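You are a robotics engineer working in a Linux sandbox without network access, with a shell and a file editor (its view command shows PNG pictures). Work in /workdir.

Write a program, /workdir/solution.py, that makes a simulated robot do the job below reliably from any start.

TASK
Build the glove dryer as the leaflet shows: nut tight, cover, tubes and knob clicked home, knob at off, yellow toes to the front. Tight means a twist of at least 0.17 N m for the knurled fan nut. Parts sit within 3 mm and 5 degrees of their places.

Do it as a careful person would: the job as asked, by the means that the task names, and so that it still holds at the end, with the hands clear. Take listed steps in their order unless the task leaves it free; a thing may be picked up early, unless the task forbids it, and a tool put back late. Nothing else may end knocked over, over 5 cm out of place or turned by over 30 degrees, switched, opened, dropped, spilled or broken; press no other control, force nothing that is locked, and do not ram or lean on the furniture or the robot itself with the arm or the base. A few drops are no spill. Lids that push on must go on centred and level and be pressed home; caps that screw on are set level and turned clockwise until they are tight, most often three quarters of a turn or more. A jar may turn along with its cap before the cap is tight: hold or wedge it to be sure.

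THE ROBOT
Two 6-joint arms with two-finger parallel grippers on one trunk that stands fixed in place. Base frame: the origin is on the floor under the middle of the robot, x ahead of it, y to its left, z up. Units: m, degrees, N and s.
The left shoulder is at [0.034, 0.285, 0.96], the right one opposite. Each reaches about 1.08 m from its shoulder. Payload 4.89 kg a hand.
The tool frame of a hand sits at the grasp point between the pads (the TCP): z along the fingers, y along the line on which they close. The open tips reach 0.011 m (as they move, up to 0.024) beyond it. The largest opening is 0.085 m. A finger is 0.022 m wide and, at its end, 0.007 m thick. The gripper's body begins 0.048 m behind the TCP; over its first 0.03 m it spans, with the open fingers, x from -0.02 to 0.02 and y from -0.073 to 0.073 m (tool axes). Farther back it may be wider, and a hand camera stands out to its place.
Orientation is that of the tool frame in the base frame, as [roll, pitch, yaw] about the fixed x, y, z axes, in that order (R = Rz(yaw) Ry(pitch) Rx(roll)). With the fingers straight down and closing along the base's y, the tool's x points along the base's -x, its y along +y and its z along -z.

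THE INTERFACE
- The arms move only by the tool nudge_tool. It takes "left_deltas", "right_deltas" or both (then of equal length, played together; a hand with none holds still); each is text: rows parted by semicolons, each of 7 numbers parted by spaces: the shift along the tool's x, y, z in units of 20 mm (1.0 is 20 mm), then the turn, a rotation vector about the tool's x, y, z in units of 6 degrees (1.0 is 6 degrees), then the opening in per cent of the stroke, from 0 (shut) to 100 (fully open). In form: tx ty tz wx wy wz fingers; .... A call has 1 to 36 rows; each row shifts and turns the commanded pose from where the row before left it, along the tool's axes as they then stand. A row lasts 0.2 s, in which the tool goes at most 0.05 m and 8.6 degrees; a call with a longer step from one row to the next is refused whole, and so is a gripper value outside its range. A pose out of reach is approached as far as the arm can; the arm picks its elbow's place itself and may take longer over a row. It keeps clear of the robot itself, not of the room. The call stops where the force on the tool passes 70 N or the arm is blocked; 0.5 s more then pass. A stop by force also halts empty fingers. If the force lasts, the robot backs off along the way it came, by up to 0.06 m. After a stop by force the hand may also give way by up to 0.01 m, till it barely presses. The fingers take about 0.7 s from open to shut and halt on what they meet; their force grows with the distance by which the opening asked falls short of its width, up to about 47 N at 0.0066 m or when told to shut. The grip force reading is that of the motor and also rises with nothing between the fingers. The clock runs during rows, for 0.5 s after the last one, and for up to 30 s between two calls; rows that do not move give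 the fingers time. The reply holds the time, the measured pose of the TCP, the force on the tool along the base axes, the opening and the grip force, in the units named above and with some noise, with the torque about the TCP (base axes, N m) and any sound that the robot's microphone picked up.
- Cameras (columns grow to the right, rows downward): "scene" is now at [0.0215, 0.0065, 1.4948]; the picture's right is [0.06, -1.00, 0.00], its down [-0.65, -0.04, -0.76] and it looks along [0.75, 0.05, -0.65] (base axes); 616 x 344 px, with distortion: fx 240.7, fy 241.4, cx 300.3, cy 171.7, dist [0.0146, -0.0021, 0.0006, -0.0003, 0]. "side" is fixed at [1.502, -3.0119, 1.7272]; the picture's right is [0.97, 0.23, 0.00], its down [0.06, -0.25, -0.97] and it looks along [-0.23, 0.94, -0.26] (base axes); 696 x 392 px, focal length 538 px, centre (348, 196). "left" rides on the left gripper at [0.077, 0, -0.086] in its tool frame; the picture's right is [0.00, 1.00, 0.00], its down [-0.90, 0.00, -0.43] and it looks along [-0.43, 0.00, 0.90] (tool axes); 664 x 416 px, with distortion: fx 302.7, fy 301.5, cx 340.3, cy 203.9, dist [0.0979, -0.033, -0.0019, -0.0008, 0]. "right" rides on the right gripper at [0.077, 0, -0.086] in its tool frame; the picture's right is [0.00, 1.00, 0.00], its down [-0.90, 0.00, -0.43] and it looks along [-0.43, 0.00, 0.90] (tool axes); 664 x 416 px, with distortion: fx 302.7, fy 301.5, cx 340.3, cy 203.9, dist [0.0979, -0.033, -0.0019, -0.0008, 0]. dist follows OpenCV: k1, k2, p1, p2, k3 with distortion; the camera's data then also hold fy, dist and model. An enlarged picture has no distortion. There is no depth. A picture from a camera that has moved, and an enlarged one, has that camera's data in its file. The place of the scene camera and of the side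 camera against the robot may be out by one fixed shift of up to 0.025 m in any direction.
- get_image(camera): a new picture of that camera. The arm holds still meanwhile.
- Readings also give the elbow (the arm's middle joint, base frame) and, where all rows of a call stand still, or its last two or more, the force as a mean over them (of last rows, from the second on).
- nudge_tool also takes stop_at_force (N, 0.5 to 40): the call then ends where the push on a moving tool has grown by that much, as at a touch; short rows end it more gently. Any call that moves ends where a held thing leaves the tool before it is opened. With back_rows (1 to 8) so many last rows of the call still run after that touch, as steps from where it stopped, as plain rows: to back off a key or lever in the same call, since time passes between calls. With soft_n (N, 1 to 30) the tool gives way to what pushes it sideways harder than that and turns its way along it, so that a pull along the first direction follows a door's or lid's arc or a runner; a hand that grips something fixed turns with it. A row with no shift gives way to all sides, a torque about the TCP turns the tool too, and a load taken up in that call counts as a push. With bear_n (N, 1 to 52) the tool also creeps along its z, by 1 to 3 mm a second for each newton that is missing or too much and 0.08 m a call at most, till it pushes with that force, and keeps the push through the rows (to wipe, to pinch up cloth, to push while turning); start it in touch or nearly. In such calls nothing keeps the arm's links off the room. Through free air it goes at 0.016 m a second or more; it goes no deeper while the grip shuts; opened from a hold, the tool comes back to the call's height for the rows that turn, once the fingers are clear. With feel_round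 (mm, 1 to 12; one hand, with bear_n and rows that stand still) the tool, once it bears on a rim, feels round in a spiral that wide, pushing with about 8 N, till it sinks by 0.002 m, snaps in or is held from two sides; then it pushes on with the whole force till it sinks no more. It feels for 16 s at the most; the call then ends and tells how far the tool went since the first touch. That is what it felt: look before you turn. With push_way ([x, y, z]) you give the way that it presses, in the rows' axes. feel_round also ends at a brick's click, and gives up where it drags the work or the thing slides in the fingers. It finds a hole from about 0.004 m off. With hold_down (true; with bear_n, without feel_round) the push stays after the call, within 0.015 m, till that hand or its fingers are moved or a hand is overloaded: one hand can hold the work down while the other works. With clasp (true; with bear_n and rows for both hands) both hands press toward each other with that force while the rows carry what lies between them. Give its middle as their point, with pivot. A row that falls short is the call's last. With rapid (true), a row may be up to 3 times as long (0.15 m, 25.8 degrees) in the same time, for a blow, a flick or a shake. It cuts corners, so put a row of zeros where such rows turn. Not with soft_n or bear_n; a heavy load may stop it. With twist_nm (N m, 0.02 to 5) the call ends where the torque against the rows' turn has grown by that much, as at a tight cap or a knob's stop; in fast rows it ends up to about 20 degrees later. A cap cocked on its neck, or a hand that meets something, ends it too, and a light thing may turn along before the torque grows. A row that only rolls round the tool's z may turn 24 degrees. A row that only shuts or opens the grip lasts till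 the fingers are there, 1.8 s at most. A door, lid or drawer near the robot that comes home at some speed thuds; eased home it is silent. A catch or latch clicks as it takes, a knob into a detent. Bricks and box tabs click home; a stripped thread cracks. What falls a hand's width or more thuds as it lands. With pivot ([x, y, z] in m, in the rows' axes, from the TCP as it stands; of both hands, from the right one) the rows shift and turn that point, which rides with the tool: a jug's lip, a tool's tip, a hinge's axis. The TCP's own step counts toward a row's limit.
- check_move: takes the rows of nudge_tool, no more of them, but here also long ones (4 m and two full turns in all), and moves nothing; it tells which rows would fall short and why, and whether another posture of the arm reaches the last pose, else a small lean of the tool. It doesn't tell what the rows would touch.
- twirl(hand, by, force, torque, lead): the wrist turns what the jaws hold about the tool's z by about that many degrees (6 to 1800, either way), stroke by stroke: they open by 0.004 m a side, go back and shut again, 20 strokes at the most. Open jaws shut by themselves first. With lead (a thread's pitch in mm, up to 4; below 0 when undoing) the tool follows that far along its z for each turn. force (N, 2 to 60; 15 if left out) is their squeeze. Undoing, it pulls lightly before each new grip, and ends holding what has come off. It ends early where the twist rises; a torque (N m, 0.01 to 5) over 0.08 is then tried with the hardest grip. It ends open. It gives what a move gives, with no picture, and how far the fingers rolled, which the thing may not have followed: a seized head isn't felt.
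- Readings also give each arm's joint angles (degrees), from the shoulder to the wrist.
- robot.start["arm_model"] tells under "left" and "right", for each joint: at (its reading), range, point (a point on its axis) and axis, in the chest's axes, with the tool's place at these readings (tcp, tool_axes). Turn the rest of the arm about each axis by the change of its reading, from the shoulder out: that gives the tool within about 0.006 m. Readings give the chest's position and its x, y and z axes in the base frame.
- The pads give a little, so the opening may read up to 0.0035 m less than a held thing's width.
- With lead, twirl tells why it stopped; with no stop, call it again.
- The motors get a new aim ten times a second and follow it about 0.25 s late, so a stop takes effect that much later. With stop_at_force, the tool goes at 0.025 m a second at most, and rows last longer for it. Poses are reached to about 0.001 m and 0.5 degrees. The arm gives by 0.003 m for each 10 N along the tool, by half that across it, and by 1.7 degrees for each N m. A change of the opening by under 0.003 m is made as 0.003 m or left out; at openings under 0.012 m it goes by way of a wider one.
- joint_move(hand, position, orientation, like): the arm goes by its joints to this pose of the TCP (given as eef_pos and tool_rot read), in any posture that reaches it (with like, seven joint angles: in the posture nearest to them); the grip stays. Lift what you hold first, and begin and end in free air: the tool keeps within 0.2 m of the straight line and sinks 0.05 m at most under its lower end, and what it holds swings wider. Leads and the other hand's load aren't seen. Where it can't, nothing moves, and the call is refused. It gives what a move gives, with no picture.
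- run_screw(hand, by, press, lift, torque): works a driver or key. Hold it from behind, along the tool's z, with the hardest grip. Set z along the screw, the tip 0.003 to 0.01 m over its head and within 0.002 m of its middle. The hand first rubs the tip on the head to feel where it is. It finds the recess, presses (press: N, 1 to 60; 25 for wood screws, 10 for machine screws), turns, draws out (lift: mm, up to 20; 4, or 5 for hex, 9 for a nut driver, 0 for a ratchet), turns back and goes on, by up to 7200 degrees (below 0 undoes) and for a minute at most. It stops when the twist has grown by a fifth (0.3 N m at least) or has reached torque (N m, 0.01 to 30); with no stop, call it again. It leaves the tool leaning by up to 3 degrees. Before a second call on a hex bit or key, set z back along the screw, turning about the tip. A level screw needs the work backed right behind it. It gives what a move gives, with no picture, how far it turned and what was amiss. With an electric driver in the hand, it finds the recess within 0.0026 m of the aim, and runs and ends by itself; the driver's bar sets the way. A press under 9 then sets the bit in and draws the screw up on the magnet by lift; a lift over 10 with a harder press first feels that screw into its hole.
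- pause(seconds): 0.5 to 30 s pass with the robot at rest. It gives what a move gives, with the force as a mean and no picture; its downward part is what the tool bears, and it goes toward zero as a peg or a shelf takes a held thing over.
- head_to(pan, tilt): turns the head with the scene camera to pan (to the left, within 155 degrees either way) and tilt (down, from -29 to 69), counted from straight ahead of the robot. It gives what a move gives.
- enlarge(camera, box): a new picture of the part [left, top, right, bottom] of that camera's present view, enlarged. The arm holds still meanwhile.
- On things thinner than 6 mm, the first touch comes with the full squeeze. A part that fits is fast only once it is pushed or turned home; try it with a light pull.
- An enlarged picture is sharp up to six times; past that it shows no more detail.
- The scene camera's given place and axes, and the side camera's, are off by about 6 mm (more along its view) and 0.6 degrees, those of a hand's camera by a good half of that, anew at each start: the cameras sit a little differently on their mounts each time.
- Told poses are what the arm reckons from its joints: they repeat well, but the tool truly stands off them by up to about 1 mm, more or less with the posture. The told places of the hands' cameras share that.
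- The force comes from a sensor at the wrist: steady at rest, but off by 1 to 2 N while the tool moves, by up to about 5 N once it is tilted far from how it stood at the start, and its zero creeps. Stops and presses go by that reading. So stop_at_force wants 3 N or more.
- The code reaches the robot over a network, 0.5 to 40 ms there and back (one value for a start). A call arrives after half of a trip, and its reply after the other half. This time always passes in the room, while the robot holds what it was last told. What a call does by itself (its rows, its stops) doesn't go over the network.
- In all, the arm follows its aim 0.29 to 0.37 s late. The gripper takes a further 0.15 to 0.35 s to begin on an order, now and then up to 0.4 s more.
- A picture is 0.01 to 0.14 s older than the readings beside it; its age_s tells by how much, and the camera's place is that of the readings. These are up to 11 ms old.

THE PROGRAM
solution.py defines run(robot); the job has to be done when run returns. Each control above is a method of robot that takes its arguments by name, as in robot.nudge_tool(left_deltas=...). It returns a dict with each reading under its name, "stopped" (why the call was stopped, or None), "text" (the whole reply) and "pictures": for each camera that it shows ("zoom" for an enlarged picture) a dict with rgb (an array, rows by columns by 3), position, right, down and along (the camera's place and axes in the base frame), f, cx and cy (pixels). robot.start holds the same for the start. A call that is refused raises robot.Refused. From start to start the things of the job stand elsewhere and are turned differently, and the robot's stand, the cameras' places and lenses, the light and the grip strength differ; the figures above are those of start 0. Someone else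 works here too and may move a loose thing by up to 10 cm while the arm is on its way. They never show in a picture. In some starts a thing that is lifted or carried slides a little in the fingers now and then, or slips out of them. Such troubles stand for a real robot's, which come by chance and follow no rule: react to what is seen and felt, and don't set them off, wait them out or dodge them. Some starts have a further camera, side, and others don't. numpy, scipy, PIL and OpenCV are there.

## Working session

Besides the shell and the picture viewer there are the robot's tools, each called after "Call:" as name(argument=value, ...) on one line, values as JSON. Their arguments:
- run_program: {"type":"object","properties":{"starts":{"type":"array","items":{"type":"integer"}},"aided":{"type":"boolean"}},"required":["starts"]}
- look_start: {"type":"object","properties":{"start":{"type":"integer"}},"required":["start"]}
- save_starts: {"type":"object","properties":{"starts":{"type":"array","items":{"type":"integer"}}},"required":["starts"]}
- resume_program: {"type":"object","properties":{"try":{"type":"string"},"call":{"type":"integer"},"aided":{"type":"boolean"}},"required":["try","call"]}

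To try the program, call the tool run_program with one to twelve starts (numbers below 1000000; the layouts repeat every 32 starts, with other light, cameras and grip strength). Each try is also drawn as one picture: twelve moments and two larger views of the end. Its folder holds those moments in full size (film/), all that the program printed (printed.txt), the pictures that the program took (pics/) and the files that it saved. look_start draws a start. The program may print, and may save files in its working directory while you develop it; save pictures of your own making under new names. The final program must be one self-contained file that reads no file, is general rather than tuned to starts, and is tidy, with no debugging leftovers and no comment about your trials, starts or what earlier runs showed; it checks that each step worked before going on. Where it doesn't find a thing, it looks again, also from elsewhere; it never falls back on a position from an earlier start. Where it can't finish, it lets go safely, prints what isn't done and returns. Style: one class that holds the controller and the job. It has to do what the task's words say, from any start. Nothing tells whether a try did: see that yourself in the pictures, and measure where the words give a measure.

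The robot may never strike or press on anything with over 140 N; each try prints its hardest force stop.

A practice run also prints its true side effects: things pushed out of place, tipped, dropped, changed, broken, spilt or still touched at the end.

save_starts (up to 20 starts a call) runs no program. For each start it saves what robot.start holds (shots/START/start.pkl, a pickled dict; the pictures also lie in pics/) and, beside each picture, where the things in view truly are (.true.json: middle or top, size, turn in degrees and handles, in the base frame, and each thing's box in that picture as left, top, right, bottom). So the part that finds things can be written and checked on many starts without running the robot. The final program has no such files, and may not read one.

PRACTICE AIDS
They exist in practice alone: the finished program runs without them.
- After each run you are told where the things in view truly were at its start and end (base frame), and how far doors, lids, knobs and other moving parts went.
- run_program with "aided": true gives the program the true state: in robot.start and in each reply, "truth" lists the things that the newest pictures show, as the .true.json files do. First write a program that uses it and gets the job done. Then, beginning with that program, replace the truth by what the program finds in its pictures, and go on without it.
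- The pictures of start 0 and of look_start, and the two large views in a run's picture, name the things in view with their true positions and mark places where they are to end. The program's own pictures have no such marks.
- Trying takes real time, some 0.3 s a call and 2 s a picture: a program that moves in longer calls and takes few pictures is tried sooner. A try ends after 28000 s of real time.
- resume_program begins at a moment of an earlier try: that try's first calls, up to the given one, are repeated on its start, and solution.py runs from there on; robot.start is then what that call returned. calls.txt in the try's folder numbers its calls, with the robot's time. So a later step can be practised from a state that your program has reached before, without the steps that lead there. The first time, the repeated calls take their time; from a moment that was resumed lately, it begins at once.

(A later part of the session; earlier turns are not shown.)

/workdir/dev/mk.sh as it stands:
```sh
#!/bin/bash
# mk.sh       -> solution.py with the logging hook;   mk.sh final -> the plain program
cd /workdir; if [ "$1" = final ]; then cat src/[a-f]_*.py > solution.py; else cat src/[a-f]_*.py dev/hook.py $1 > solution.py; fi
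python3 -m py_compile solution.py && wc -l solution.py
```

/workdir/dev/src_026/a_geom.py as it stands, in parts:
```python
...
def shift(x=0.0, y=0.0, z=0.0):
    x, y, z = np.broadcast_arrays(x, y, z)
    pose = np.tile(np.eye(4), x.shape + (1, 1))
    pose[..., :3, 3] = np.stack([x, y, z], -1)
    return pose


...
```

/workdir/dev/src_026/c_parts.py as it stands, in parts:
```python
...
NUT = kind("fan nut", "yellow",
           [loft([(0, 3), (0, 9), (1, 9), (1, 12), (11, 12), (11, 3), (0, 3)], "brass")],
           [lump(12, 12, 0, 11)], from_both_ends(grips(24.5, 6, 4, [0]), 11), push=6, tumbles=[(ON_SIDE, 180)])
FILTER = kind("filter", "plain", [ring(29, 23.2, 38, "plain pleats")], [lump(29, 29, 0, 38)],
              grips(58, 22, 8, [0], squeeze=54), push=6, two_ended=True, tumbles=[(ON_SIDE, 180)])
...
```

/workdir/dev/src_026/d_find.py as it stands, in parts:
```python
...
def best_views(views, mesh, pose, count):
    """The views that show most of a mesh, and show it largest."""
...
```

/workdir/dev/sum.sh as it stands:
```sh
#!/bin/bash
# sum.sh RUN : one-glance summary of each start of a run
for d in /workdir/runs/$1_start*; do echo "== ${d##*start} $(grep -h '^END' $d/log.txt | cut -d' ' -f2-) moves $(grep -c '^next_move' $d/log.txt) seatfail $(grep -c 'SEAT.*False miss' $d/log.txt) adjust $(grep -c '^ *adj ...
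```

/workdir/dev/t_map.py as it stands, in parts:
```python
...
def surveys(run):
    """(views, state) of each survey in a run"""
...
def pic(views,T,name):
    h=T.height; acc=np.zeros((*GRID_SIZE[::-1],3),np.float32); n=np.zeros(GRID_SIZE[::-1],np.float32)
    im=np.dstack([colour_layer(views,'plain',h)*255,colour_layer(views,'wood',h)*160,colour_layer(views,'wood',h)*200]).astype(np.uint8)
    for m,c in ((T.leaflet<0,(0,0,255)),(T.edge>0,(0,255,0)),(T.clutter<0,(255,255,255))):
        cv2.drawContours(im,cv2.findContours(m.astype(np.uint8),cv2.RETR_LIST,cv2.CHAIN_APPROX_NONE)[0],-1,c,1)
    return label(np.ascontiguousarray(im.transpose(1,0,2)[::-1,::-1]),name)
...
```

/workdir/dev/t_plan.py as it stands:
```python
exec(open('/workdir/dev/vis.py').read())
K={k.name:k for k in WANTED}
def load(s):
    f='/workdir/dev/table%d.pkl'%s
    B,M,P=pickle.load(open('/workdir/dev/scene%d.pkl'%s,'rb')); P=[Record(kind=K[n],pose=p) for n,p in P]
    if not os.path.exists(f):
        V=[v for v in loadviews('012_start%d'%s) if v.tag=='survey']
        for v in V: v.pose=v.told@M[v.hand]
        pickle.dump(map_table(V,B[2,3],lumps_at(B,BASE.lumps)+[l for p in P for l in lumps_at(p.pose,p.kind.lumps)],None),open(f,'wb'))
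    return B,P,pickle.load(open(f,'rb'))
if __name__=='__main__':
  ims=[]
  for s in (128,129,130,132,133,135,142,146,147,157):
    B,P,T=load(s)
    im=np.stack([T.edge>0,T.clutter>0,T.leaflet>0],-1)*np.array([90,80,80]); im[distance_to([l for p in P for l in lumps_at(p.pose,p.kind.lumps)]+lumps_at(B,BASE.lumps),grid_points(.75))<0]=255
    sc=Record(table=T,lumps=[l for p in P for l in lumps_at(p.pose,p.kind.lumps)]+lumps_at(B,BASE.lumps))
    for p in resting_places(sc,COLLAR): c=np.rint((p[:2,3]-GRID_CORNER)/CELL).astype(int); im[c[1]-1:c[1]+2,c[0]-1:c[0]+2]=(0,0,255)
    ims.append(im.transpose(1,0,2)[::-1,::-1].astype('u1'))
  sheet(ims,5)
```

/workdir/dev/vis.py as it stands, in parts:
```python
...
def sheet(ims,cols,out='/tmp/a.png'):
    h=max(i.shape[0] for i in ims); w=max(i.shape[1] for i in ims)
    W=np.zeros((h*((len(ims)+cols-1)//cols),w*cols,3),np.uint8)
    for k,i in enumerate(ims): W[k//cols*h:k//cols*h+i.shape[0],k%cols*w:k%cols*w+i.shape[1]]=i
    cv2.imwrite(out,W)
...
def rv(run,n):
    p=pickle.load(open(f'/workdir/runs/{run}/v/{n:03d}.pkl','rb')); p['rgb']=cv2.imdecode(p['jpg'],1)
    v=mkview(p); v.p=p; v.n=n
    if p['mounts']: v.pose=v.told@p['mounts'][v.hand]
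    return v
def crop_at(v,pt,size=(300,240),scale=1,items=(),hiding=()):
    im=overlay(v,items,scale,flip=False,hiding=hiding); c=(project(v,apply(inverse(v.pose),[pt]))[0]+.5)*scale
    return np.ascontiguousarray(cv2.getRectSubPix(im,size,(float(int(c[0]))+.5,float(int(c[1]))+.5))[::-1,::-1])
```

Call:
run_program(starts=[1340,144,151,1337,190,142,145,173,1372,1404], aided=true)

```text
start 1340: the program ran to its end; ended at 1109 s after 557 calls; force stops 0; side effects: none; picture: runs/026_start1340/film.png
truly, at the start (base frame, m): glove dryer base middle [0.856, -0.193, 0.787], turned -93.0 degrees; fan middle [0.857, 0.005, 0.749], turned -171.0 degrees; air filter middle [0.75, 0.42, 0.759], turned -84.0 degrees; scent cartridge middle [0.796, 0.036, 0.76], turned 90.0 degrees; seal collar middle [0.873, 0.333, 0.746], turned -125.0 degrees; boot nozzle middle [0.68, 0.174, 0.77], turned -124.0 degrees; seal collar middle [1.096, 0.328, 0.746], turned -158.0 degrees; boot nozzle middle [0.671, -0.473, 0.77], turned -83.0 degrees; seal collar middle [0.778, 0.234, 0.746], turned -41.0 degrees; glove nozzle middle [0.785, 0.324, 0.781], turned 100.0 degrees; seal collar middle [0.943, 0.167, 0.746], turned -50.0 degrees; glove nozzle middle [0.693, -0.391, 0.781], turned -87.0 degrees; knurled fan nut middle [0.798, 0.086, 0.745], turned -176.0 degrees; fan cover middle [0.679, -0.294, 0.77], turned 119.0 degrees; timer knob middle [0.703, -0.043, 0.748], turned -51.0 degrees; long air tube middle [1.003, 0.295, 0.81], turned 177.0 degrees
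truly, at the end (base frame, m): glove dryer base middle [0.855, -0.192, 0.787], turned -93.0 degrees; fan middle [0.854, -0.193, 0.814], turned -68.0 degrees; air filter middle [0.854, -0.192, 0.82], turned -133.0 degrees; scent cartridge middle [0.928, -0.197, 0.821], turned 86.0 degrees; seal collar middle [0.905, -0.29, 0.807], turned -142.0 degrees; boot nozzle middle [0.889, -0.289, 0.963], turned -93.0 degrees; seal collar middle [0.797, -0.3, 0.807], turned -127.0 degrees; boot nozzle middle [0.899, -0.099, 0.963], turned -94.0 degrees; seal collar middle [0.915, -0.101, 0.807], turned -163.0 degrees; glove nozzle middle [0.797, -0.3, 0.915], turned -94.0 degrees; seal collar middle [0.808, -0.08, 0.807], turned -53.0 degrees; glove nozzle middle [0.809, -0.08, 0.915], turned 86.0 degrees; knurled fan nut middle [0.855, -0.192, 0.828], turned 97.0 degrees; fan cover middle [0.855, -0.192, 0.832], turned 131.0 degrees; timer knob middle [0.787, -0.189, 0.809], turned -92.0 degrees; long air tube middle [0.904, -0.29, 0.883], turned 129.0 degrees
t=943 trying again, as the glove nozzle is not where it was seen
t=1101 the glove dryer is built

start 144: the program ran to its end; ended at 391 s after 402 calls; force stops 0; side effects: none; picture: runs/026_start144/film.png
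truly, at the start (base frame, m): glove dryer base middle [0.898, -0.163, 0.787], turned -91.0 degrees; fan middle [0.894, 0.228, 0.749], turned -139.0 degrees; air filter middle [0.724, 0.178, 0.759], turned -63.0 degrees; scent cartridge middle [0.728, -0.169, 0.76], turned -102.0 degrees; seal collar middle [0.784, 0.262, 0.746], turned -79.0 degrees; boot nozzle middle [1.066, 0.428, 0.77], turned -150.0 degrees; seal collar middle [0.699, 0.273, 0.746], turned 141.0 degrees; boot nozzle middle [0.837, -0.423, 0.77], turned -123.0 degrees; seal collar middle [0.715, 0.404, 0.746], turned 31.0 degrees; glove nozzle middle [0.978, 0.219, 0.781], turned -158.0 degrees; seal collar middle [0.651, 0.055, 0.746], turned -6.0 degrees; glove nozzle middle [0.707, -0.401, 0.781], turned -156.0 degrees; knurled fan nut middle [0.765, 0.047, 0.745], turned 176.0 degrees; fan cover middle [0.712, -0.247, 0.77], turned -176.0 degrees; timer knob middle [0.749, -0.007, 0.748], turned -53.0 degrees; long air tube middle [0.878, 0.342, 0.758], turned 96.0 degrees
truly, at the end (base frame, m): glove dryer base middle [0.899, -0.162, 0.787], turned -91.0 degrees; fan middle [0.898, -0.162, 0.814], turned -103.0 degrees; air filter middle [0.724, 0.178, 0.759], turned -63.0 degrees; scent cartridge middle [0.728, -0.169, 0.76], turned -102.0 degrees; seal collar middle [0.784, 0.262, 0.746], turned -79.0 degrees; boot nozzle middle [1.066, 0.428, 0.77], turned -150.0 degrees; seal collar middle [0.699, 0.273, 0.746], turned 141.0 degrees; boot nozzle middle [0.837, -0.423, 0.77], turned -123.0 degrees; seal collar middle [0.715, 0.404, 0.746], turned 31.0 degrees; glove nozzle middle [0.978, 0.219, 0.781], turned -158.0 degrees; seal collar middle [0.651, 0.055, 0.746], turned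 -6.0 degrees; glove nozzle middle [0.707, -0.401, 0.781], turned -156.0 degrees; knurled fan nut middle [0.697, 0.062, 0.745], turned -180.0 degrees; fan cover middle [0.712, -0.247, 0.77], turned -176.0 degrees; timer knob middle [0.749, -0.007, 0.748], turned -53.0 degrees; long air tube middle [0.878, 0.342, 0.758], turned 96.0 degrees
t=128 trying again, as the fingers did not close on the fan nut as they should
t=174 trying again, as the fingers did not close on the fan nut as they should
t=220 trying again, as the fingers did not close on the fan nut as they should
t=267 trying again, as the fingers did not close on the fan nut as they should
t=314 trying again, as the fingers did not close on the fan nut as they should
t=349 trying again, as the fingers met something at the fan nut
t=385 trying again, as the fingers met something at the fan nut
t=387 stopped, as DEV: enough sweeps; not done: fan nut, filter, cover, knob, cartridge, collar, collar, collar, collar, short tube, short tube, long tube, long tube, glove nozzle, glove nozzle, boot nozzle, boot nozzle

start 151: the program ran to its end; ended at 1243 s after 736 calls; force stops 0; side effects: none; picture: runs/026_start151/film.png
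truly, at the start (base frame, m): glove dryer base middle [0.87, -0.175, 0.787], turned -90.0 degrees; fan middle [0.658, 0.045, 0.749], turned -162.0 degrees; air filter middle [0.698, 0.357, 0.759], turned 16.0 degrees; scent cartridge middle [0.708, -0.387, 0.76], turned 101.0 degrees; seal collar middle [0.733, 0.451, 0.746], turned 166.0 degrees; boot nozzle middle [0.885, 0.437, 0.77], turned 75.0 degrees; seal collar middle [0.793, 0.037, 0.746], turned -17.0 degrees; boot nozzle middle [1.094, -0.218, 0.77], turned -117.0 degrees; seal collar middle [0.84, 0.345, 0.746], turned -160.0 degrees; glove nozzle middle [0.799, 0.205, 0.781], turned 173.0 degrees; seal collar middle [0.71, 0.252, 0.746], turned -107.0 degrees; glove nozzle middle [0.62, -0.433, 0.781], turned 150.0 degrees; knurled fan nut middle [0.717, 0.077, 0.745], turned -41.0 degrees; fan cover middle [0.794, -0.426, 0.77], turned -167.0 degrees; timer knob middle [0.711, -0.148, 0.748], turned -42.0 degrees; long air tube middle [0.956, 0.314, 0.81], turned 167.0 degrees
truly, at the end (base frame, m): glove dryer base middle [0.87, -0.175, 0.787], turned -90.0 degrees; fan middle [0.87, -0.175, 0.814], turned -174.0 degrees; air filter middle [0.87, -0.176, 0.82], turned -29.0 degrees; scent cartridge middle [0.943, -0.176, 0.821], turned 90.0 degrees; seal collar middle [0.818, -0.285, 0.807], turned 75.0 degrees; boot nozzle middle [0.909, -0.27, 0.963], turned -90.0 degrees; seal collar middle [0.925, -0.08, 0.807], turned 25.0 degrees; boot nozzle middle [0.91, -0.081, 0.963], turned -90.0 degrees; seal collar middle [0.817, -0.066, 0.807], turned 168.0 degrees; glove nozzle middle [0.818, -0.285, 0.915], turned 90.0 degrees; seal collar middle [0.924, -0.27, 0.807], turned 145.0 degrees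; glove nozzle middle [0.818, -0.066, 0.915], turned -91.0 degrees; knurled fan nut middle [0.87, -0.175, 0.828], turned -64.0 degrees; fan cover middle [0.87, -0.175, 0.832], turned -137.0 degrees; timer knob middle [0.802, -0.175, 0.809], turned -90.0 degrees; long air tube middle [0.925, -0.08, 0.883], turned 137.0 degrees
t=732 trying again, as the long tube slipped out of the fingers
t=792 trying again, as the long tube sits awkwardly in the fingers
t=1111 trying again, as the boot nozzle slipped out of the fingers
t=1235 the glove dryer is built

start 1337: the program ran to its end; ended at 1051 s after 551 calls; force stops 0; side effects: none; picture: runs/026_start1337/film.png
truly, at the start (base frame, m): glove dryer base middle [0.918, -0.185, 0.787], turned -85.0 degrees; fan middle [0.745, 0.278, 0.749], turned 154.0 degrees; air filter middle [0.682, 0.442, 0.759], turned 87.0 degrees; scent cartridge middle [0.646, -0.164, 0.76], turned -134.0 degrees; seal collar middle [0.629, 0.347, 0.746], turned -72.0 degrees; boot nozzle middle [0.982, 0.382, 0.77], turned 27.0 degrees; seal collar middle [0.819, 0.373, 0.746], turned 1.0 degrees; boot nozzle middle [0.843, -0.439, 0.77], turned -16.0 degrees; seal collar middle [0.755, 0.176, 0.746], turned 26.0 degrees; glove nozzle middle [0.817, 0.287, 0.781], turned -97.0 degrees; seal collar middle [0.824, 0.067, 0.746], turned 178.0 degrees; glove nozzle middle [0.682, -0.404, 0.781], turned 175.0 degrees; knurled fan nut middle [0.676, -0.019, 0.745], turned 105.0 degrees; fan cover middle [0.725, -0.264, 0.77], turned -124.0 degrees; timer knob middle [0.723, -0.148, 0.748], turned -22.0 degrees; long air tube middle [1.024, 0.226, 0.81], turned 158.0 degrees
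truly, at the end (base frame, m): glove dryer base middle [0.918, -0.185, 0.787], turned -85.0 degrees; fan middle [0.918, -0.185, 0.814], turned 114.0 degrees; air filter middle [0.918, -0.185, 0.82], turned 49.0 degrees; scent cartridge middle [0.991, -0.179, 0.821], turned -85.0 degrees; seal collar middle [0.965, -0.086, 0.807], turned -97.0 degrees; boot nozzle middle [0.966, -0.276, 0.963], turned -85.0 degrees; seal collar middle [0.857, -0.08, 0.807], turned 20.0 degrees; boot nozzle middle [0.949, -0.087, 0.963], turned -85.0 degrees; seal collar middle [0.981, -0.275, 0.807], turned -1.0 degrees; glove nozzle middle [0.857, -0.081, 0.915], turned 94.0 degrees; seal collar middle [0.876, -0.299, 0.807], turned 152.0 degrees; glove nozzle middle [0.875, -0.299, 0.915], turned 94.0 degrees; knurled fan nut middle [0.918, -0.185, 0.828], turned 68.0 degrees; fan cover middle [0.918, -0.185, 0.832], turned -119.0 degrees; timer knob middle [0.85, -0.191, 0.809], turned -85.0 degrees; long air tube middle [0.981, -0.275, 0.883], turned 133.0 degrees
t=308 trying again, as the filter slipped out of the fingers
t=1043 the glove dryer is built

start 190: the program ran to its end; ended at 1011 s after 523 calls; force stops 0; side effects: none; picture: runs/026_start190/film.png
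truly, at the start (base frame, m): glove dryer base middle [0.908, -0.161, 0.787], turned -81.0 degrees; fan middle [0.655, 0.166, 0.749], turned -87.0 degrees; air filter middle [0.787, 0.386, 0.759], turned -100.0 degrees; scent cartridge middle [0.708, -0.156, 0.76], turned 175.0 degrees; seal collar middle [0.695, 0.421, 0.746], turned 167.0 degrees; boot nozzle middle [0.763, 0.279, 0.77], turned 28.0 degrees; seal collar middle [0.78, 0.175, 0.746], turned -90.0 degrees; boot nozzle middle [0.743, -0.46, 0.77], turned -94.0 degrees; seal collar middle [0.651, 0.058, 0.746], turned 92.0 degrees; glove nozzle middle [0.878, 0.384, 0.781], turned 58.0 degrees; seal collar middle [0.829, 0.071, 0.746], turned 2.0 degrees; glove nozzle middle [0.696, -0.377, 0.781], turned 175.0 degrees; knurled fan nut middle [0.722, 0.051, 0.745], turned -171.0 degrees; fan cover middle [0.684, -0.226, 0.77], turned 171.0 degrees; timer knob middle [0.677, -0.093, 0.748], turned -85.0 degrees; long air tube middle [0.969, 0.335, 0.758], turned 23.0 degrees
truly, at the end (base frame, m): glove dryer base middle [0.909, -0.16, 0.787], turned -81.0 degrees; fan middle [0.909, -0.16, 0.814], turned -107.0 degrees; air filter middle [0.908, -0.159, 0.82], turned -106.0 degrees; scent cartridge middle [0.981, -0.148, 0.821], turned 99.0 degrees; seal collar middle [0.84, -0.059, 0.807], turned 132.0 degrees; boot nozzle middle [0.933, -0.059, 0.963], turned -82.0 degrees; seal collar middle [0.875, -0.276, 0.807], turned -111.0 degrees; boot nozzle middle [0.963, -0.247, 0.963], turned -81.0 degrees; seal collar middle [0.948, -0.057, 0.807], turned -63.0 degrees; glove nozzle middle [0.841, -0.059, 0.915], turned -82.0 degrees; seal collar middle [0.977, -0.245, 0.807], turned -20.0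 degrees; glove nozzle middle [0.874, -0.276, 0.915], turned 98.0 degrees; knurled fan nut middle [0.909, -0.16, 0.828], turned 136.0 degrees; fan cover middle [0.909, -0.16, 0.832], turned -180.0 degrees; timer knob middle [0.841, -0.17, 0.809], turned -81.0 degrees; long air tube middle [0.978, -0.245, 0.883], turned 174.0 degrees
t=107 trying again, as the fan nut slipped out of the fingers
t=1003 the glove dryer is built

start 142: the program ran to its end; ended at 1150 s after 619 calls; force stops 0; side effects: none; picture: runs/026_start142/film.png
truly, at the start (base frame, m): glove dryer base middle [0.926, -0.143, 0.787], turned 86.0 degrees; fan middle [0.992, 0.069, 0.749], turned 171.0 degrees; air filter middle [0.626, 0.318, 0.759], turned -126.0 degrees; scent cartridge middle [0.731, -0.132, 0.76], turned -39.0 degrees; seal collar middle [0.746, 0.524, 0.746], turned -22.0 degrees; boot nozzle middle [0.861, 0.448, 0.77], turned -39.0 degrees; seal collar middle [0.817, 0.075, 0.746], turned 164.0 degrees; boot nozzle middle [0.897, -0.405, 0.77], turned -2.0 degrees; seal collar middle [0.757, 0.332, 0.746], turned 55.0 degrees; glove nozzle middle [0.732, 0.154, 0.781], turned -177.0 degrees; seal collar middle [0.661, 0.12, 0.746], turned 176.0 degrees; glove nozzle middle [0.812, -0.385, 0.781], turned -136.0 degrees; knurled fan nut middle [0.646, -0.039, 0.745], turned -167.0 degrees; fan cover middle [0.714, -0.271, 0.77], turned 175.0 degrees; timer knob middle [0.761, -0.068, 0.748], turned 150.0 degrees; long air tube middle [1.011, 0.327, 0.758], turned -29.0 degrees
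truly, at the end (base frame, m): glove dryer base middle [0.925, -0.143, 0.787], turned 87.0 degrees; fan middle [0.926, -0.143, 0.814], turned -177.0 degrees; air filter middle [0.925, -0.143, 0.82], turned -159.0 degrees; scent cartridge middle [0.853, -0.138, 0.821], turned -94.0 degrees; seal collar middle [0.865, -0.234, 0.807], turned -85.0 degrees; boot nozzle middle [0.88, -0.235, 0.963], turned 85.0 degrees; seal collar middle [0.971, -0.255, 0.807], turned 176.0 degrees; boot nozzle middle [0.891, -0.046, 0.963], turned 87.0 degrees; seal collar middle [0.876, -0.045, 0.807], turned 20.0 degrees; glove nozzle middle [0.97, -0.255, 0.915], turned 87.0 degrees; seal collar middle [0.983, -0.036, 0.807], turned 67.0 degrees; glove nozzle middle [0.984, -0.036, 0.915], turned 86.0 degrees; knurled fan nut middle [0.925, -0.143, 0.828], turned -179.0 degrees; fan cover middle [0.925, -0.143, 0.832], turned -173.0 degrees; timer knob middle [0.993, -0.147, 0.809], turned 87.0 degrees; long air tube middle [0.865, -0.234, 0.883], turned 147.0 degrees
t=462 trying again, as the collar slipped out of the fingers
t=1028 trying again, as the boot nozzle slipped out of the fingers
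t=1150 the glove dryer is built

start 145: the program ran to its end; ended at 1008 s after 515 calls; force stops 0; side effects: none; picture: runs/026_start145/film.png
truly, at the start (base frame, m): glove dryer base middle [0.883, -0.185, 0.787], turned -93.0 degrees; fan middle [0.717, 0.202, 0.749], turned -5.0 degrees; air filter middle [0.875, 0.195, 0.759], turned 60.0 degrees; scent cartridge middle [0.652, -0.018, 0.76], turned -52.0 degrees; seal collar middle [0.724, 0.435, 0.746], turned 123.0 degrees; boot nozzle middle [0.822, 0.386, 0.77], turned 127.0 degrees; seal collar middle [0.67, 0.132, 0.746], turned 3.0 degrees; boot nozzle middle [0.785, -0.433, 0.77], turned -132.0 degrees; seal collar middle [0.654, 0.327, 0.746], turned -143.0 degrees; glove nozzle middle [1.035, 0.065, 0.781], turned 24.0 degrees; seal collar middle [0.824, 0.295, 0.746], turned -145.0 degrees; glove nozzle middle [0.677, -0.404, 0.781], turned 112.0 degrees; knurled fan nut middle [0.725, -0.033, 0.745], turned -100.0 degrees; fan cover middle [0.702, -0.196, 0.77], turned -49.0 degrees; timer knob middle [0.686, -0.108, 0.748], turned -75.0 degrees; long air tube middle [0.966, 0.336, 0.758], turned -147.0 degrees
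truly, at the end (base frame, m): glove dryer base middle [0.883, -0.185, 0.787], turned -93.0 degrees; fan middle [0.883, -0.185, 0.814], turned -67.0 degrees; air filter middle [0.882, -0.185, 0.82], turned 27.0 degrees; scent cartridge middle [0.956, -0.188, 0.821], turned -93.0 degrees; seal collar middle [0.837, -0.073, 0.807], turned 88.0 degrees; boot nozzle middle [0.918, -0.282, 0.963], turned -94.0 degrees; seal collar middle [0.942, -0.093, 0.807], turned 1.0 degrees; boot nozzle middle [0.928, -0.092, 0.963], turned -93.0 degrees; seal collar middle [0.933, -0.283, 0.807], turned 167.0 degrees; glove nozzle middle [0.826, -0.292, 0.915], turned 87.0 degrees; seal collar middle [0.826, -0.292, 0.807], turned -167.0 degrees; glove nozzle middle [0.837, -0.072, 0.915], turned -93.0 degrees; knurled fan nut middle [0.883, -0.185, 0.828], turned -111.0 degrees; fan cover middle [0.883, -0.185, 0.832], turned -52.0 degrees; timer knob middle [0.815, -0.181, 0.809], turned -93.0 degrees; long air tube middle [0.933, -0.282, 0.883], turned 164.0 degrees
t=1008 the glove dryer is built

start 173: the program ran to its end; ended at 885 s after 564 calls; force stops 0; side effects: none; picture: runs/026_start173/film.png
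truly, at the start (base frame, m): glove dryer base middle [0.887, -0.153, 0.787], turned -89.0 degrees; fan middle [0.958, 0.133, 0.749], turned 41.0 degrees; air filter middle [0.712, 0.423, 0.759], turned 81.0 degrees; scent cartridge middle [0.644, -0.07, 0.76], turned -170.0 degrees; seal collar middle [0.778, 0.157, 0.746], turned 160.0 degrees; boot nozzle middle [0.948, 0.388, 0.77], turned 142.0 degrees; seal collar middle [0.718, 0.276, 0.746], turned -51.0 degrees; boot nozzle middle [0.834, -0.408, 0.77], turned -6.0 degrees; seal collar middle [0.822, 0.336, 0.746], turned 3.0 degrees; glove nozzle middle [0.855, 0.071, 0.781], turned 81.0 degrees; seal collar middle [0.659, 0.001, 0.746], turned 12.0 degrees; glove nozzle middle [0.725, -0.386, 0.781], turned 100.0 degrees; knurled fan nut middle [0.716, 0.004, 0.745], turned 180.0 degrees; fan cover middle [0.72, -0.279, 0.77], turned -168.0 degrees; timer knob middle [0.707, -0.125, 0.748], turned -45.0 degrees; long air tube middle [0.939, 0.286, 0.81], turned 165.0 degrees
truly, at the end (base frame, m): glove dryer base middle [0.887, -0.153, 0.787], turned -89.0 degrees; fan middle [0.887, -0.153, 0.814], turned 27.0 degrees; air filter middle [0.887, -0.152, 0.82], turned 41.0 degrees; scent cartridge middle [0.959, -0.151, 0.821], turned 91.0 degrees; seal collar middle [0.944, -0.247, 0.807], turned 133.0 degrees; boot nozzle middle [0.948, 0.388, 0.77], turned 142.0 degrees; seal collar middle [0.832, -0.044, 0.807], turned -79.0 degrees; boot nozzle middle [0.834, -0.408, 0.77], turned -6.0 degrees; seal collar middle [0.837, -0.264, 0.807], turned -43.0 degrees; glove nozzle middle [0.861, 0.068, 0.781], turned 90.0 degrees; seal collar middle [0.939, -0.056, 0.807], turned -134.0 degrees;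 glove nozzle middle [0.725, -0.386, 0.781], turned 100.0 degrees; knurled fan nut middle [0.887, -0.153, 0.828], turned 153.0 degrees; fan cover middle [0.887, -0.153, 0.832], turned -152.0 degrees; timer knob middle [0.819, -0.154, 0.809], turned -88.0 degrees; long air tube middle [0.828, 0.05, 0.787], turned 163.0 degrees
t=714 trying again, as the long tube slipped out of the fingers
t=836 trying again, as no long tube is in sight
t=885 stopped, as DEV: enough sweeps; not done: short tube, short tube, long tube, glove nozzle, glove nozzle, boot nozzle, boot nozzle

start 1372: the program ran to its end; ended at 1133 s after 616 calls; force stops 0; side effects: none; picture: runs/026_start1372/film.png
truly, at the start (base frame, m): glove dryer base middle [0.856, -0.192, 0.787], turned -93.0 degrees; fan middle [0.857, 0.006, 0.749], turned -171.0 degrees; air filter middle [0.75, 0.42, 0.759], turned -84.0 degrees; scent cartridge middle [0.796, 0.036, 0.76], turned 90.0 degrees; seal collar middle [0.873, 0.334, 0.746], turned -125.0 degrees; boot nozzle middle [0.68, 0.174, 0.77], turned -124.0 degrees; seal collar middle [1.096, 0.328, 0.746], turned -158.0 degrees; boot nozzle middle [0.671, -0.473, 0.77], turned -83.0 degrees; seal collar middle [0.778, 0.234, 0.746], turned -41.0 degrees; glove nozzle middle [0.785, 0.324, 0.781], turned 100.0 degrees; seal collar middle [0.943, 0.168, 0.746], turned -50.0 degrees; glove nozzle middle [0.693, -0.391, 0.781], turned -87.0 degrees; knurled fan nut middle [0.798, 0.087, 0.745], turned -176.0 degrees; fan cover middle [0.679, -0.294, 0.77], turned 119.0 degrees; timer knob middle [0.703, -0.043, 0.748], turned -51.0 degrees; long air tube middle [1.003, 0.295, 0.81], turned 177.0 degrees
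truly, at the end (base frame, m): glove dryer base middle [0.856, -0.192, 0.787], turned -93.0 degrees; fan middle [0.855, -0.192, 0.814], turned 128.0 degrees; air filter middle [0.856, -0.193, 0.82], turned -137.0 degrees; scent cartridge middle [0.929, -0.196, 0.821], turned 88.0 degrees; seal collar middle [0.906, -0.289, 0.807], turned -142.0 degrees; boot nozzle middle [0.892, -0.289, 0.963], turned -93.0 degrees; seal collar middle [0.799, -0.3, 0.807], turned -129.0 degrees; boot nozzle middle [0.9, -0.099, 0.963], turned -92.0 degrees; seal collar middle [0.914, -0.1, 0.807], turned -163.0 degrees; glove nozzle middle [0.8, -0.3, 0.915], turned -93.0 degrees; seal collar middle [0.809, -0.08, 0.807], turned -68.0 degrees; glove nozzle middle [0.809, -0.08, 0.915], turned 87.0 degrees; knurled fan nut middle [0.856, -0.192, 0.828], turned 110.0 degrees; fan cover middle [0.856, -0.192, 0.832], turned 136.0 degrees; timer knob middle [0.788, -0.189, 0.809], turned -91.0 degrees; long air tube middle [0.906, -0.29, 0.883], turned -16.0 degrees
t=76 trying again, as the fan slipped out of the fingers
t=778 trying again, as the long tube slipped out of the fingers
t=1132 the glove dryer is built

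start 1404: the program ran to its end; ended at 1234 s after 658 calls; force stops 0; side effects: none; picture: runs/026_start1404/film.png
truly, at the start (base frame, m): glove dryer base middle [0.856, -0.193, 0.787], turned -93.0 degrees; fan middle [0.857, 0.005, 0.749], turned -171.0 degrees; air filter middle [0.75, 0.42, 0.759], turned -84.0 degrees; scent cartridge middle [0.796, 0.036, 0.76], turned 90.0 degrees; seal collar middle [0.873, 0.333, 0.746], turned -125.0 degrees; boot nozzle middle [0.68, 0.174, 0.77], turned -124.0 degrees; seal collar middle [1.096, 0.328, 0.746], turned -158.0 degrees; boot nozzle middle [0.671, -0.473, 0.77], turned -83.0 degrees; seal collar middle [0.778, 0.234, 0.746], turned -41.0 degrees; glove nozzle middle [0.785, 0.324, 0.781], turned 100.0 degrees; seal collar middle [0.943, 0.167, 0.746], turned -50.0 degrees; glove nozzle middle [0.693, -0.391, 0.781], turned -87.0 degrees; knurled fan nut middle [0.798, 0.086, 0.745], turned -176.0 degrees; fan cover middle [0.679, -0.294, 0.77], turned 119.0 degrees; timer knob middle [0.703, -0.043, 0.748], turned -51.0 degrees; long air tube middle [1.003, 0.295, 0.81], turned 177.0 degrees
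truly, at the end (base frame, m): glove dryer base middle [0.856, -0.193, 0.787], turned -93.0 degrees; fan middle [0.855, -0.193, 0.814], turned -68.0 degrees; air filter middle [0.855, -0.192, 0.82], turned -26.0 degrees; scent cartridge middle [0.929, -0.196, 0.821], turned 87.0 degrees; seal collar middle [0.907, -0.29, 0.807], turned -142.0 degrees; boot nozzle middle [0.891, -0.289, 0.963], turned -92.0 degrees; seal collar middle [0.798, -0.3, 0.807], turned -125.0 degrees; boot nozzle middle [0.9, -0.099, 0.963], turned -93.0 degrees; seal collar middle [0.915, -0.1, 0.807], turned -163.0 degrees; glove nozzle middle [0.799, -0.3, 0.915], turned -94.0 degrees; seal collar middle [0.809, -0.08, 0.807], turned -67.0 degrees; glove nozzle middle [0.809, -0.08, 0.915], turned 87.0 degrees; knurled fan nut middle [0.856, -0.193, 0.828], turned 99.0 degrees; fan cover middle [0.856, -0.193, 0.832], turned 131.0 degrees; timer knob middle [0.788, -0.19, 0.809], turned -91.0 degrees; long air tube middle [0.906, -0.29, 0.883], turned 130.0 degrees
t=1016 trying again, as the boot nozzle sits awkwardly in the fingers
t=1088 trying again, as the boot nozzle slipped out of the fingers
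t=1234 the glove dryer is built
```

```bash
cd /workdir && dev/mk.sh final; dev/sum.sh 026; grep -n -E "nut|PRINT" runs/026_start144/log.txt | cut -c1-210 | head -70
```

```text
2127 solution.py
== 1337 t 1051 calls 551 views 173 cpu 90 real 1216 MB 233 moves 22 seatfail 0 adjust 0 presshome 0 feel 2 blocked 0 thud 0
== 1340 t 1109 calls 557 views 171 cpu 99 real 1378 MB 232 moves 22 seatfail 0 adjust 0 presshome 0 feel 5 blocked 0 thud 0
== 1372 t 1132 calls 616 views 204 cpu 113 real 1371 MB 235 moves 23 seatfail 0 adjust 0 presshome 0 feel 3 blocked 0 thud 0
== 1404 t 1234 calls 658 views 211 cpu 126 real 1492 MB 233 moves 24 seatfail 1 adjust 1 presshome 0 feel 3 blocked 0 thud 0
== 142 t 1150 calls 619 views 206 cpu 114 real 1416 MB 234 moves 23 seatfail 0 adjust 1 presshome 0 feel 3 blocked 0 thud 0
== 144 t 391 calls 402 views 246 cpu 62 real 551 MB 233 moves 8 seatfail 0 adjust 0 presshome 0 feel 0 blocked 0 thud 0
== 145 t 1008 calls 515 views 140 cpu 77 real 1187 MB 233 moves 22 seatfail 0 adjust 0 presshome 0 feel 3 blocked 0 thud 0
== 151 t 1243 calls 736 views 275 cpu 147 real 1541 MB 234 moves 25 seatfail 0 adjust 1 presshome 0 feel 5 blocked 0 thud 0
== 173 t 885 calls 564 views 276 cpu 138 real 1135 MB 234 moves 14 seatfail 0 adjust 0 presshome 0 feel 4 blocked 0 thud 1
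== 190 t 1011 calls 523 views 167 cpu 95 real 1236 MB 233 moves 20 seatfail 0 adjust 0 presshome 0 feel 3 blocked 0 thud 0
46:     [fan nut <0.7664 0.0464 0.7397 l0 h0>] 0.58 est-true [ 1.4 -0.6  0.2] yaw 0.0
96:next_move([[fan nut <0.0000 0.0000 0.0830 l0 h0>]]) = MOVE(fan nut right <0.7664 0.0464 0.7397 l0 h0> tool<0.7664 0.0464 0.7658 l180 h-180> w24 -> <0.8972 -0.1640 0.8227 l0 h14> tool<0.8972 -0.1640 0.8488 l1
97:pick(MOVE(fan nut right <0.7664 0.0464 0.7397 l0 h0> tool<0.7664 0.0464 0.7658 l180 h-180> w24 -> <0.8972 -0.1640 0.8227 l0 h14> tool<0.8972 -0.1640 0.8488 l180 h-166> cost 2.5 site))
105:  look_at_part(right, [fan nut <0.7664 0.0464 0.7397 l0 h0>])
107:    now [fan nut <0.7653 0.0469 0.7397 l0 h0>] est-true [ 0.3 -0.1  0.2] yaw 0.0
116:PRINT trying again, as the fingers did not close on the fan nut as they should
152:     [fan nut <0.8963 -0.1677 0.8226 l2 h-91>] 0.59 truth-
153:next_move([[fan nut <0.0000 0.0000 0.0830 l0 h0>]]) = MOVE(fan nut right <0.8963 -0.1677 0.8226 l2 h14> tool<0.8958 -0.1668 0.8487 l178 h-166> w24 -> <0.8988 -0.1631 0.8227 l0 h14> tool<0.8988 -0.1631 0.848
154:pick(MOVE(fan nut right <0.8963 -0.1677 0.8226 l2 h14> tool<0.8958 -0.1668 0.8487 l178 h-166> w24 -> <0.8988 -0.1631 0.8227 l0 h14> tool<0.8988 -0.1631 0.8488 l180 h-166> cost 3.9 site))
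158:  look_at_part(right, [fan nut <0.8963 -0.1677 0.8226 l2 h14>])
160:    now [fan nut <0.8967 -0.1662 0.8216 l1 h14>] truth-
169:PRINT trying again, as the fingers did not close on the fan nut as they should
196:     [fan nut <0.8962 -0.1594 0.8221 l3 h14>] 0.54 truth-
205:next_move([[fan nut <0.0000 0.0000 0.0830 l0 h0>]]) = MOVE(fan nut right <0.8962 -0.1594 0.8221 l3 h14> tool<0.8975 -0.1592 0.8482 l177 h-166> w24 -> <0.8988 -0.1629 0.8227 l0 h14> tool<0.8988 -0.1629 0.848
206:pick(MOVE(fan nut right <0.8962 -0.1594 0.8221 l3 h14> tool<0.8975 -0.1592 0.8482 l177 h-166> w24 -> <0.8988 -0.1629 0.8227 l0 h14> tool<0.8988 -0.1629 0.8488 l180 h-166> cost 5.3 site))
212:  look_at_part(right, [fan nut <0.8962 -0.1594 0.8221 l3 h14>])
214:    now [fan nut <0.8953 -0.1588 0.8210 l3 h14>] truth-
223:PRINT trying again, as the fingers did not close on the fan nut as they should
251:     [fan nut <0.8988 -0.1662 0.8196 l3 h14>] 0.57 truth-
259:next_move([[fan nut <0.0000 0.0000 0.0830 l0 h0>]]) = MOVE(fan nut right <0.8988 -0.1662 0.8196 l3 h89> tool<0.8988 -0.1647 0.8457 l177 h-91> w24 -> <0.8985 -0.1630 0.8227 l0 h14> tool<0.8985 -0.1630 0.8488
260:pick(MOVE(fan nut right <0.8988 -0.1662 0.8196 l3 h89> tool<0.8988 -0.1647 0.8457 l177 h-91> w24 -> <0.8985 -0.1630 0.8227 l0 h14> tool<0.8985 -0.1630 0.8488 l180 h-166> cost 7.7 site))
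264:  look_at_part(right, [fan nut <0.8988 -0.1662 0.8196 l3 h89>])
266:    now [fan nut <0.9021 -0.1652 0.8194 l4 h89>] truth-
275:PRINT trying again, as the fingers did not close on the fan nut as they should
298:     [fan nut <0.9019 -0.1638 0.8170 l1 h89>] 0.59 truth-
311:next_move([[fan nut <0.0000 0.0000 0.0830 l0 h0>]]) = MOVE(fan nut right <0.9019 -0.1638 0.8170 l1 h-46> tool<0.9019 -0.1633 0.8431 l179 h134> w24 -> <0.8997 -0.1625 0.8227 l0 h14> tool<0.8997 -0.1626 0.848
312:pick(MOVE(fan nut right <0.9019 -0.1638 0.8170 l1 h-46> tool<0.9019 -0.1633 0.8431 l179 h134> w24 -> <0.8997 -0.1625 0.8227 l0 h14> tool<0.8997 -0.1626 0.8488 l180 h-166> cost 11.2 site))
316:  look_at_part(right, [fan nut <0.9019 -0.1638 0.8170 l1 h-46>])
318:    now [fan nut <0.9023 -0.1619 0.8165 l1 h-46>] truth-
327:PRINT trying again, as the fingers did not close on the fan nut as they should
351:     [fan nut <0.9035 -0.1619 0.8142 l1 h-46>] 0.60 truth-
364:next_move([[fan nut <0.0000 0.0000 0.0830 l0 h0>]]) = MOVE(fan nut right <0.9035 -0.1619 0.8142 l1 h14> tool<0.8969 -0.1638 0.8444 l160 h-167> w24 -> <0.6840 0.1160 0.7397 l0 h30> tool<0.6780 0.1126 0.7699 
365:pick(MOVE(fan nut right <0.9035 -0.1619 0.8142 l1 h14> tool<0.8969 -0.1638 0.8444 l160 h-167> w24 -> <0.6840 0.1160 0.7397 l0 h30> tool<0.6780 0.1126 0.7699 l160 h-150> cost 18.9 table))
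371:  look_at_part(right, [fan nut <0.9035 -0.1619 0.8142 l1 h14>])
373:    now [fan nut <0.9024 -0.1626 0.8138 l1 h14>] truth-
376:PRINT trying again, as the fingers met something at the fan nut
402:     [fan nut <0.9037 -0.1621 0.8132 l1 h14>] 0.63 truth-
415:next_move([[fan nut <0.0000 0.0000 0.0830 l0 h0>]]) = MOVE(fan nut right <0.9037 -0.1621 0.8132 l1 h14> tool<0.8967 -0.1642 0.8433 l159 h-167> w24 -> <0.6840 0.1160 0.7397 l0 h30> tool<0.6780 0.1126 0.7699 
416:pick(MOVE(fan nut right <0.9037 -0.1621 0.8132 l1 h14> tool<0.8967 -0.1642 0.8433 l159 h-167> w24 -> <0.6840 0.1160 0.7397 l0 h30> tool<0.6780 0.1126 0.7699 l160 h-150> cost 22.0 table))
420:  look_at_part(right, [fan nut <0.9037 -0.1621 0.8132 l1 h14>])
422:    now [fan nut <0.9023 -0.1629 0.8131 l0 h14>] truth-
425:PRINT trying again, as the fingers met something at the fan nut
429:PRINT stopped, as DEV: enough sweeps; not done: fan nut, filter, cover, knob, cartridge, collar, collar, collar, collar, short tube, short tube, long tube, long tube, glove nozzle, glove nozzle, boot nozzle
```

View /workdir/runs/026_start173/film.png

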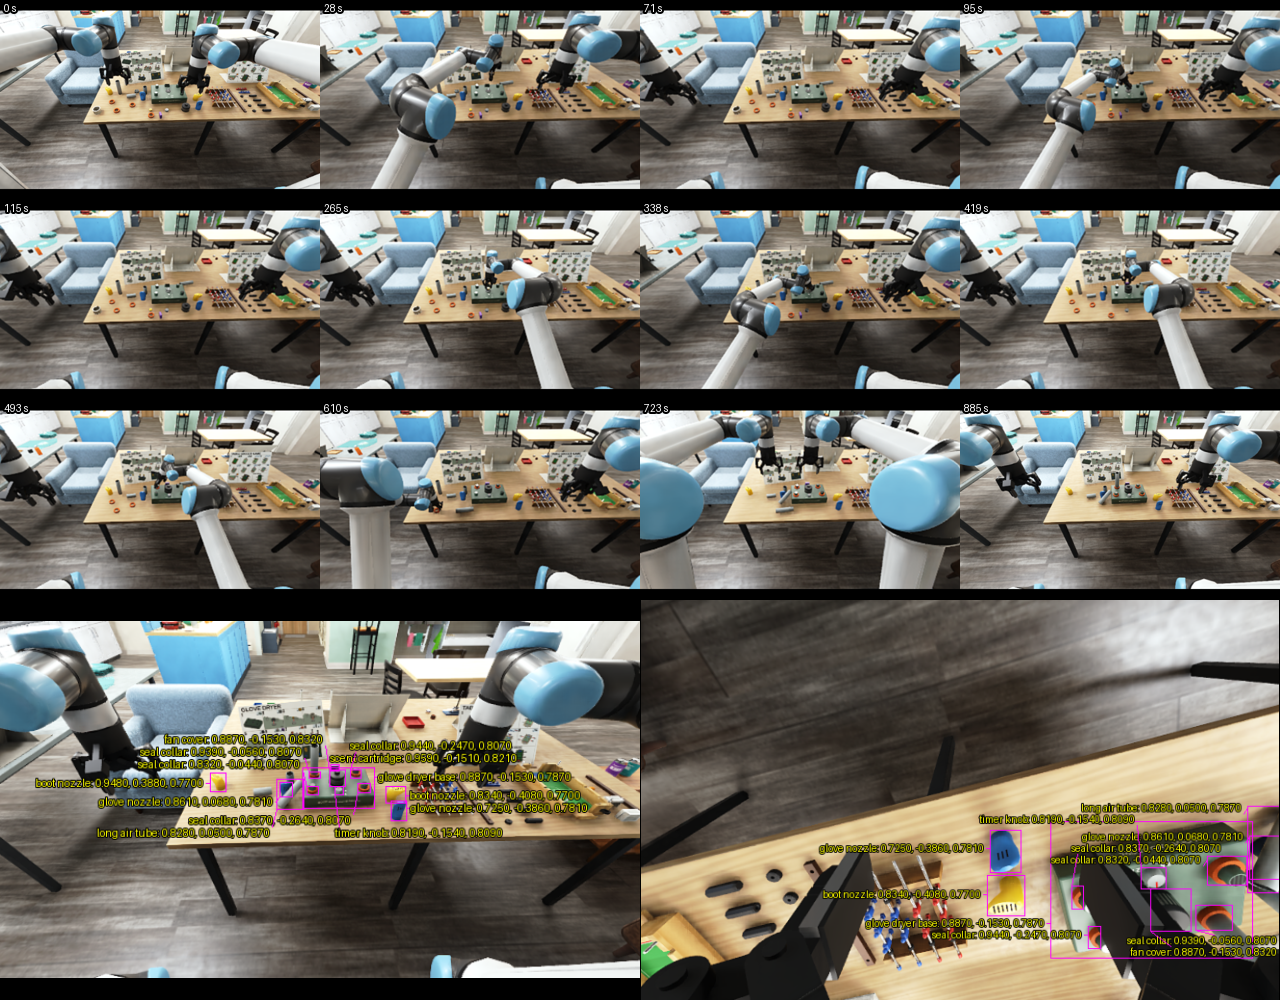

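```bash
cd /workdir && grep -n -B14 -A3 "slipped" runs/026_start173/log.txt | cut -c1-230 | head -30; sed -n 100,116p runs/026_start144/log.txt | cut -c1-200; cat > /tmp/s.py <<'EOF'
exec(open('/workdir/dev/t_map.py').read().split("def pic(")[0])
run='026_start173'; ims=[]
fs=sorted(glob.glob(f'/workdir/runs/{run}/v/[0-9]*.pkl')); n=len(fs)
V=[rv(run,k) for k in range(n-32,n)]; c=np.array([.828,.05,.787])
for v in best_views(V,FILTER.mesh,shift(*c),6): ims.append(crop_at(v,c,(300,260)))
run='026_start144'; vs,st=list(surveys(run))[1]; c=np.array([.897,-.163,.825])
for v in best_views(vs,NUT.mesh,shift(*c),3): ims.append(crop_at(v,c,(300,260),2))
sheet(ims,3)
EOF
python3 /tmp/s.py
```

```text
528-  #327 t701  L13 <0.8994 0.2838 0.9205 l150 h180> w50.5/50.0 g0 F[-2 -1  1]  
529-  #328 t702  L1 <0.9005 0.2860 0.9203 l150 h180> w50.5/50.0 g0 F[-2 -1  1]  
530-  look_at_part(left, [long tube <0.9393 0.2858 0.7390 l0 h0>])
531-    see [view112] fit(sup 0.57 match 0.63 seen 115 vals [ 1.7 -0.4  0.  -0.   0.  -0.   0.2])
532-    now [long tube <0.9409 0.2854 0.7390 l0 h0>] est-true [ 1.9 -0.6 -1. ] yaw 0.0
533-  #330 t703  L1 <0.9122 0.2857 0.9034 l150 h180> w50.5/50.0 g0 F[-2 -1  1]  
534-  #331 t705  L9 <0.9354 0.2854 0.8645 l150 h180> w50.5/50.0 g0 F[-2 -1  1] {'stop_at_force': 6} 
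535-  #332 t707  L3 <0.9354 0.2854 0.8644 l150 h180> w34.8/0.0 g43 F[-2 -1  1]  
536-  #333 t709  L4 <0.9347 0.2857 0.8780 l150 h180> w34.8/0.0 g43 F[-2 -1  0] {'stop_at_force': 8} 
537-install([long tube <-0.0950 0.0550 0.0730 l0 h0>], <0.9395 -0.0559 0.8120 l0 h-29>)
538-  bring_over(<0.9395 -0.0559 0.8120 l0 h-29>, 0.053)
539-    plan_route() = route(room 14 cost 1.21 <0.8653 0.2961 0.8944 l150 h180> <0.7747 0.1014 0.9844 l150 h165>) 
540-    #334 t711  L3 <0.8658 0.2961 0.8941 l150 h180> w34.8/0.0 g43 F[-2  0  0]  
541-    #335 t714  L10 <0.7744 0.1020 0.9846 l150 h165> w0.0/0.0 g29 F[-1  0  0]  STOP stopped in row 10 (left hand): the held thing left the tool; the commanded pose is now the measured one heard: thud
542:PRINT trying again, as the long tube slipped out of the fingers
543-free_hands()
544-  #336 t716  L5 <0.7502 0.1086 1.0280 l150 h165> w0.0/0.0 g31 F[-1 -1  1] {'stop_at_force': 15} 
545-survey()
    #81 t109  L21 <0.4213 0.4503 1.1217 l180 h180> w56.3/56.0 g0 F[0 0 0]  
    #82 t110  L1 <0.4203 0.4502 1.1199 l180 h180> w56.3/56.0 g0 F[0 1 0]  
  plan_route() = route(room 42 cost 0.82 ) 
  #83 t114  R15 <0.7652 0.0453 0.8243 l180 h180> w38.4/38.5 g0 F[0 0 0]  
  #84 t115  R1 <0.7668 0.0461 0.8259 l180 h-180> w38.4/38.5 g0 F[0 0 0]  
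  look_at_part(right, [fan nut <0.7664 0.0464 0.7397 l0 h0>])
    see [view47] fit(sup 0.74 match 1.00 seen 111 vals [-1.   0.5  0.   0.  -0.  -0.   0.3])
    now [fan nut <0.7653 0.0469 0.7397 l0 h0>] est-true [ 0.3 -0.1  0.2] yaw 0.0
  #86 t116  R2 <0.7658 0.0471 0.7788 l180 h-180> w38.4/38.5 g0 F[0 0 0]  
  #87 t117  R3 <0.7659 0.0472 0.7659 l180 h-180> w38.4/38.5 g0 F[0 0 0] {'stop_at_force': 6} 
  #88 t119  R3 <0.7659 0.0472 0.7659 l180 h-180> w0.0/0.0 g34 F[0 0 0]  
  #89 t120  R3 <0.7659 0.0472 0.7659 l180 h-180> w38.7/38.5 g0 F[0 0 0]  
  #90 t122  R3 <0.7659 0.0472 0.7659 l180 h-180> w0.0/0.0 g34 F[0 0 1]  
  #91 t124  R3 <0.7659 0.0472 0.7659 l180 h-180> w38.7/38.5 g0 F[0 0 0]  
  #92 t126  R3 <0.7659 0.0472 0.7659 l180 h-180> w0.0/0.0 g34 F[0 0 0]  
  #93 t128  R3 <0.7659 0.0472 0.7659 l180 h-180> w38.7/38.5 g0 F[0 0 0]  
PRINT trying again, as the fingers did not close on the fan nut as they should
```

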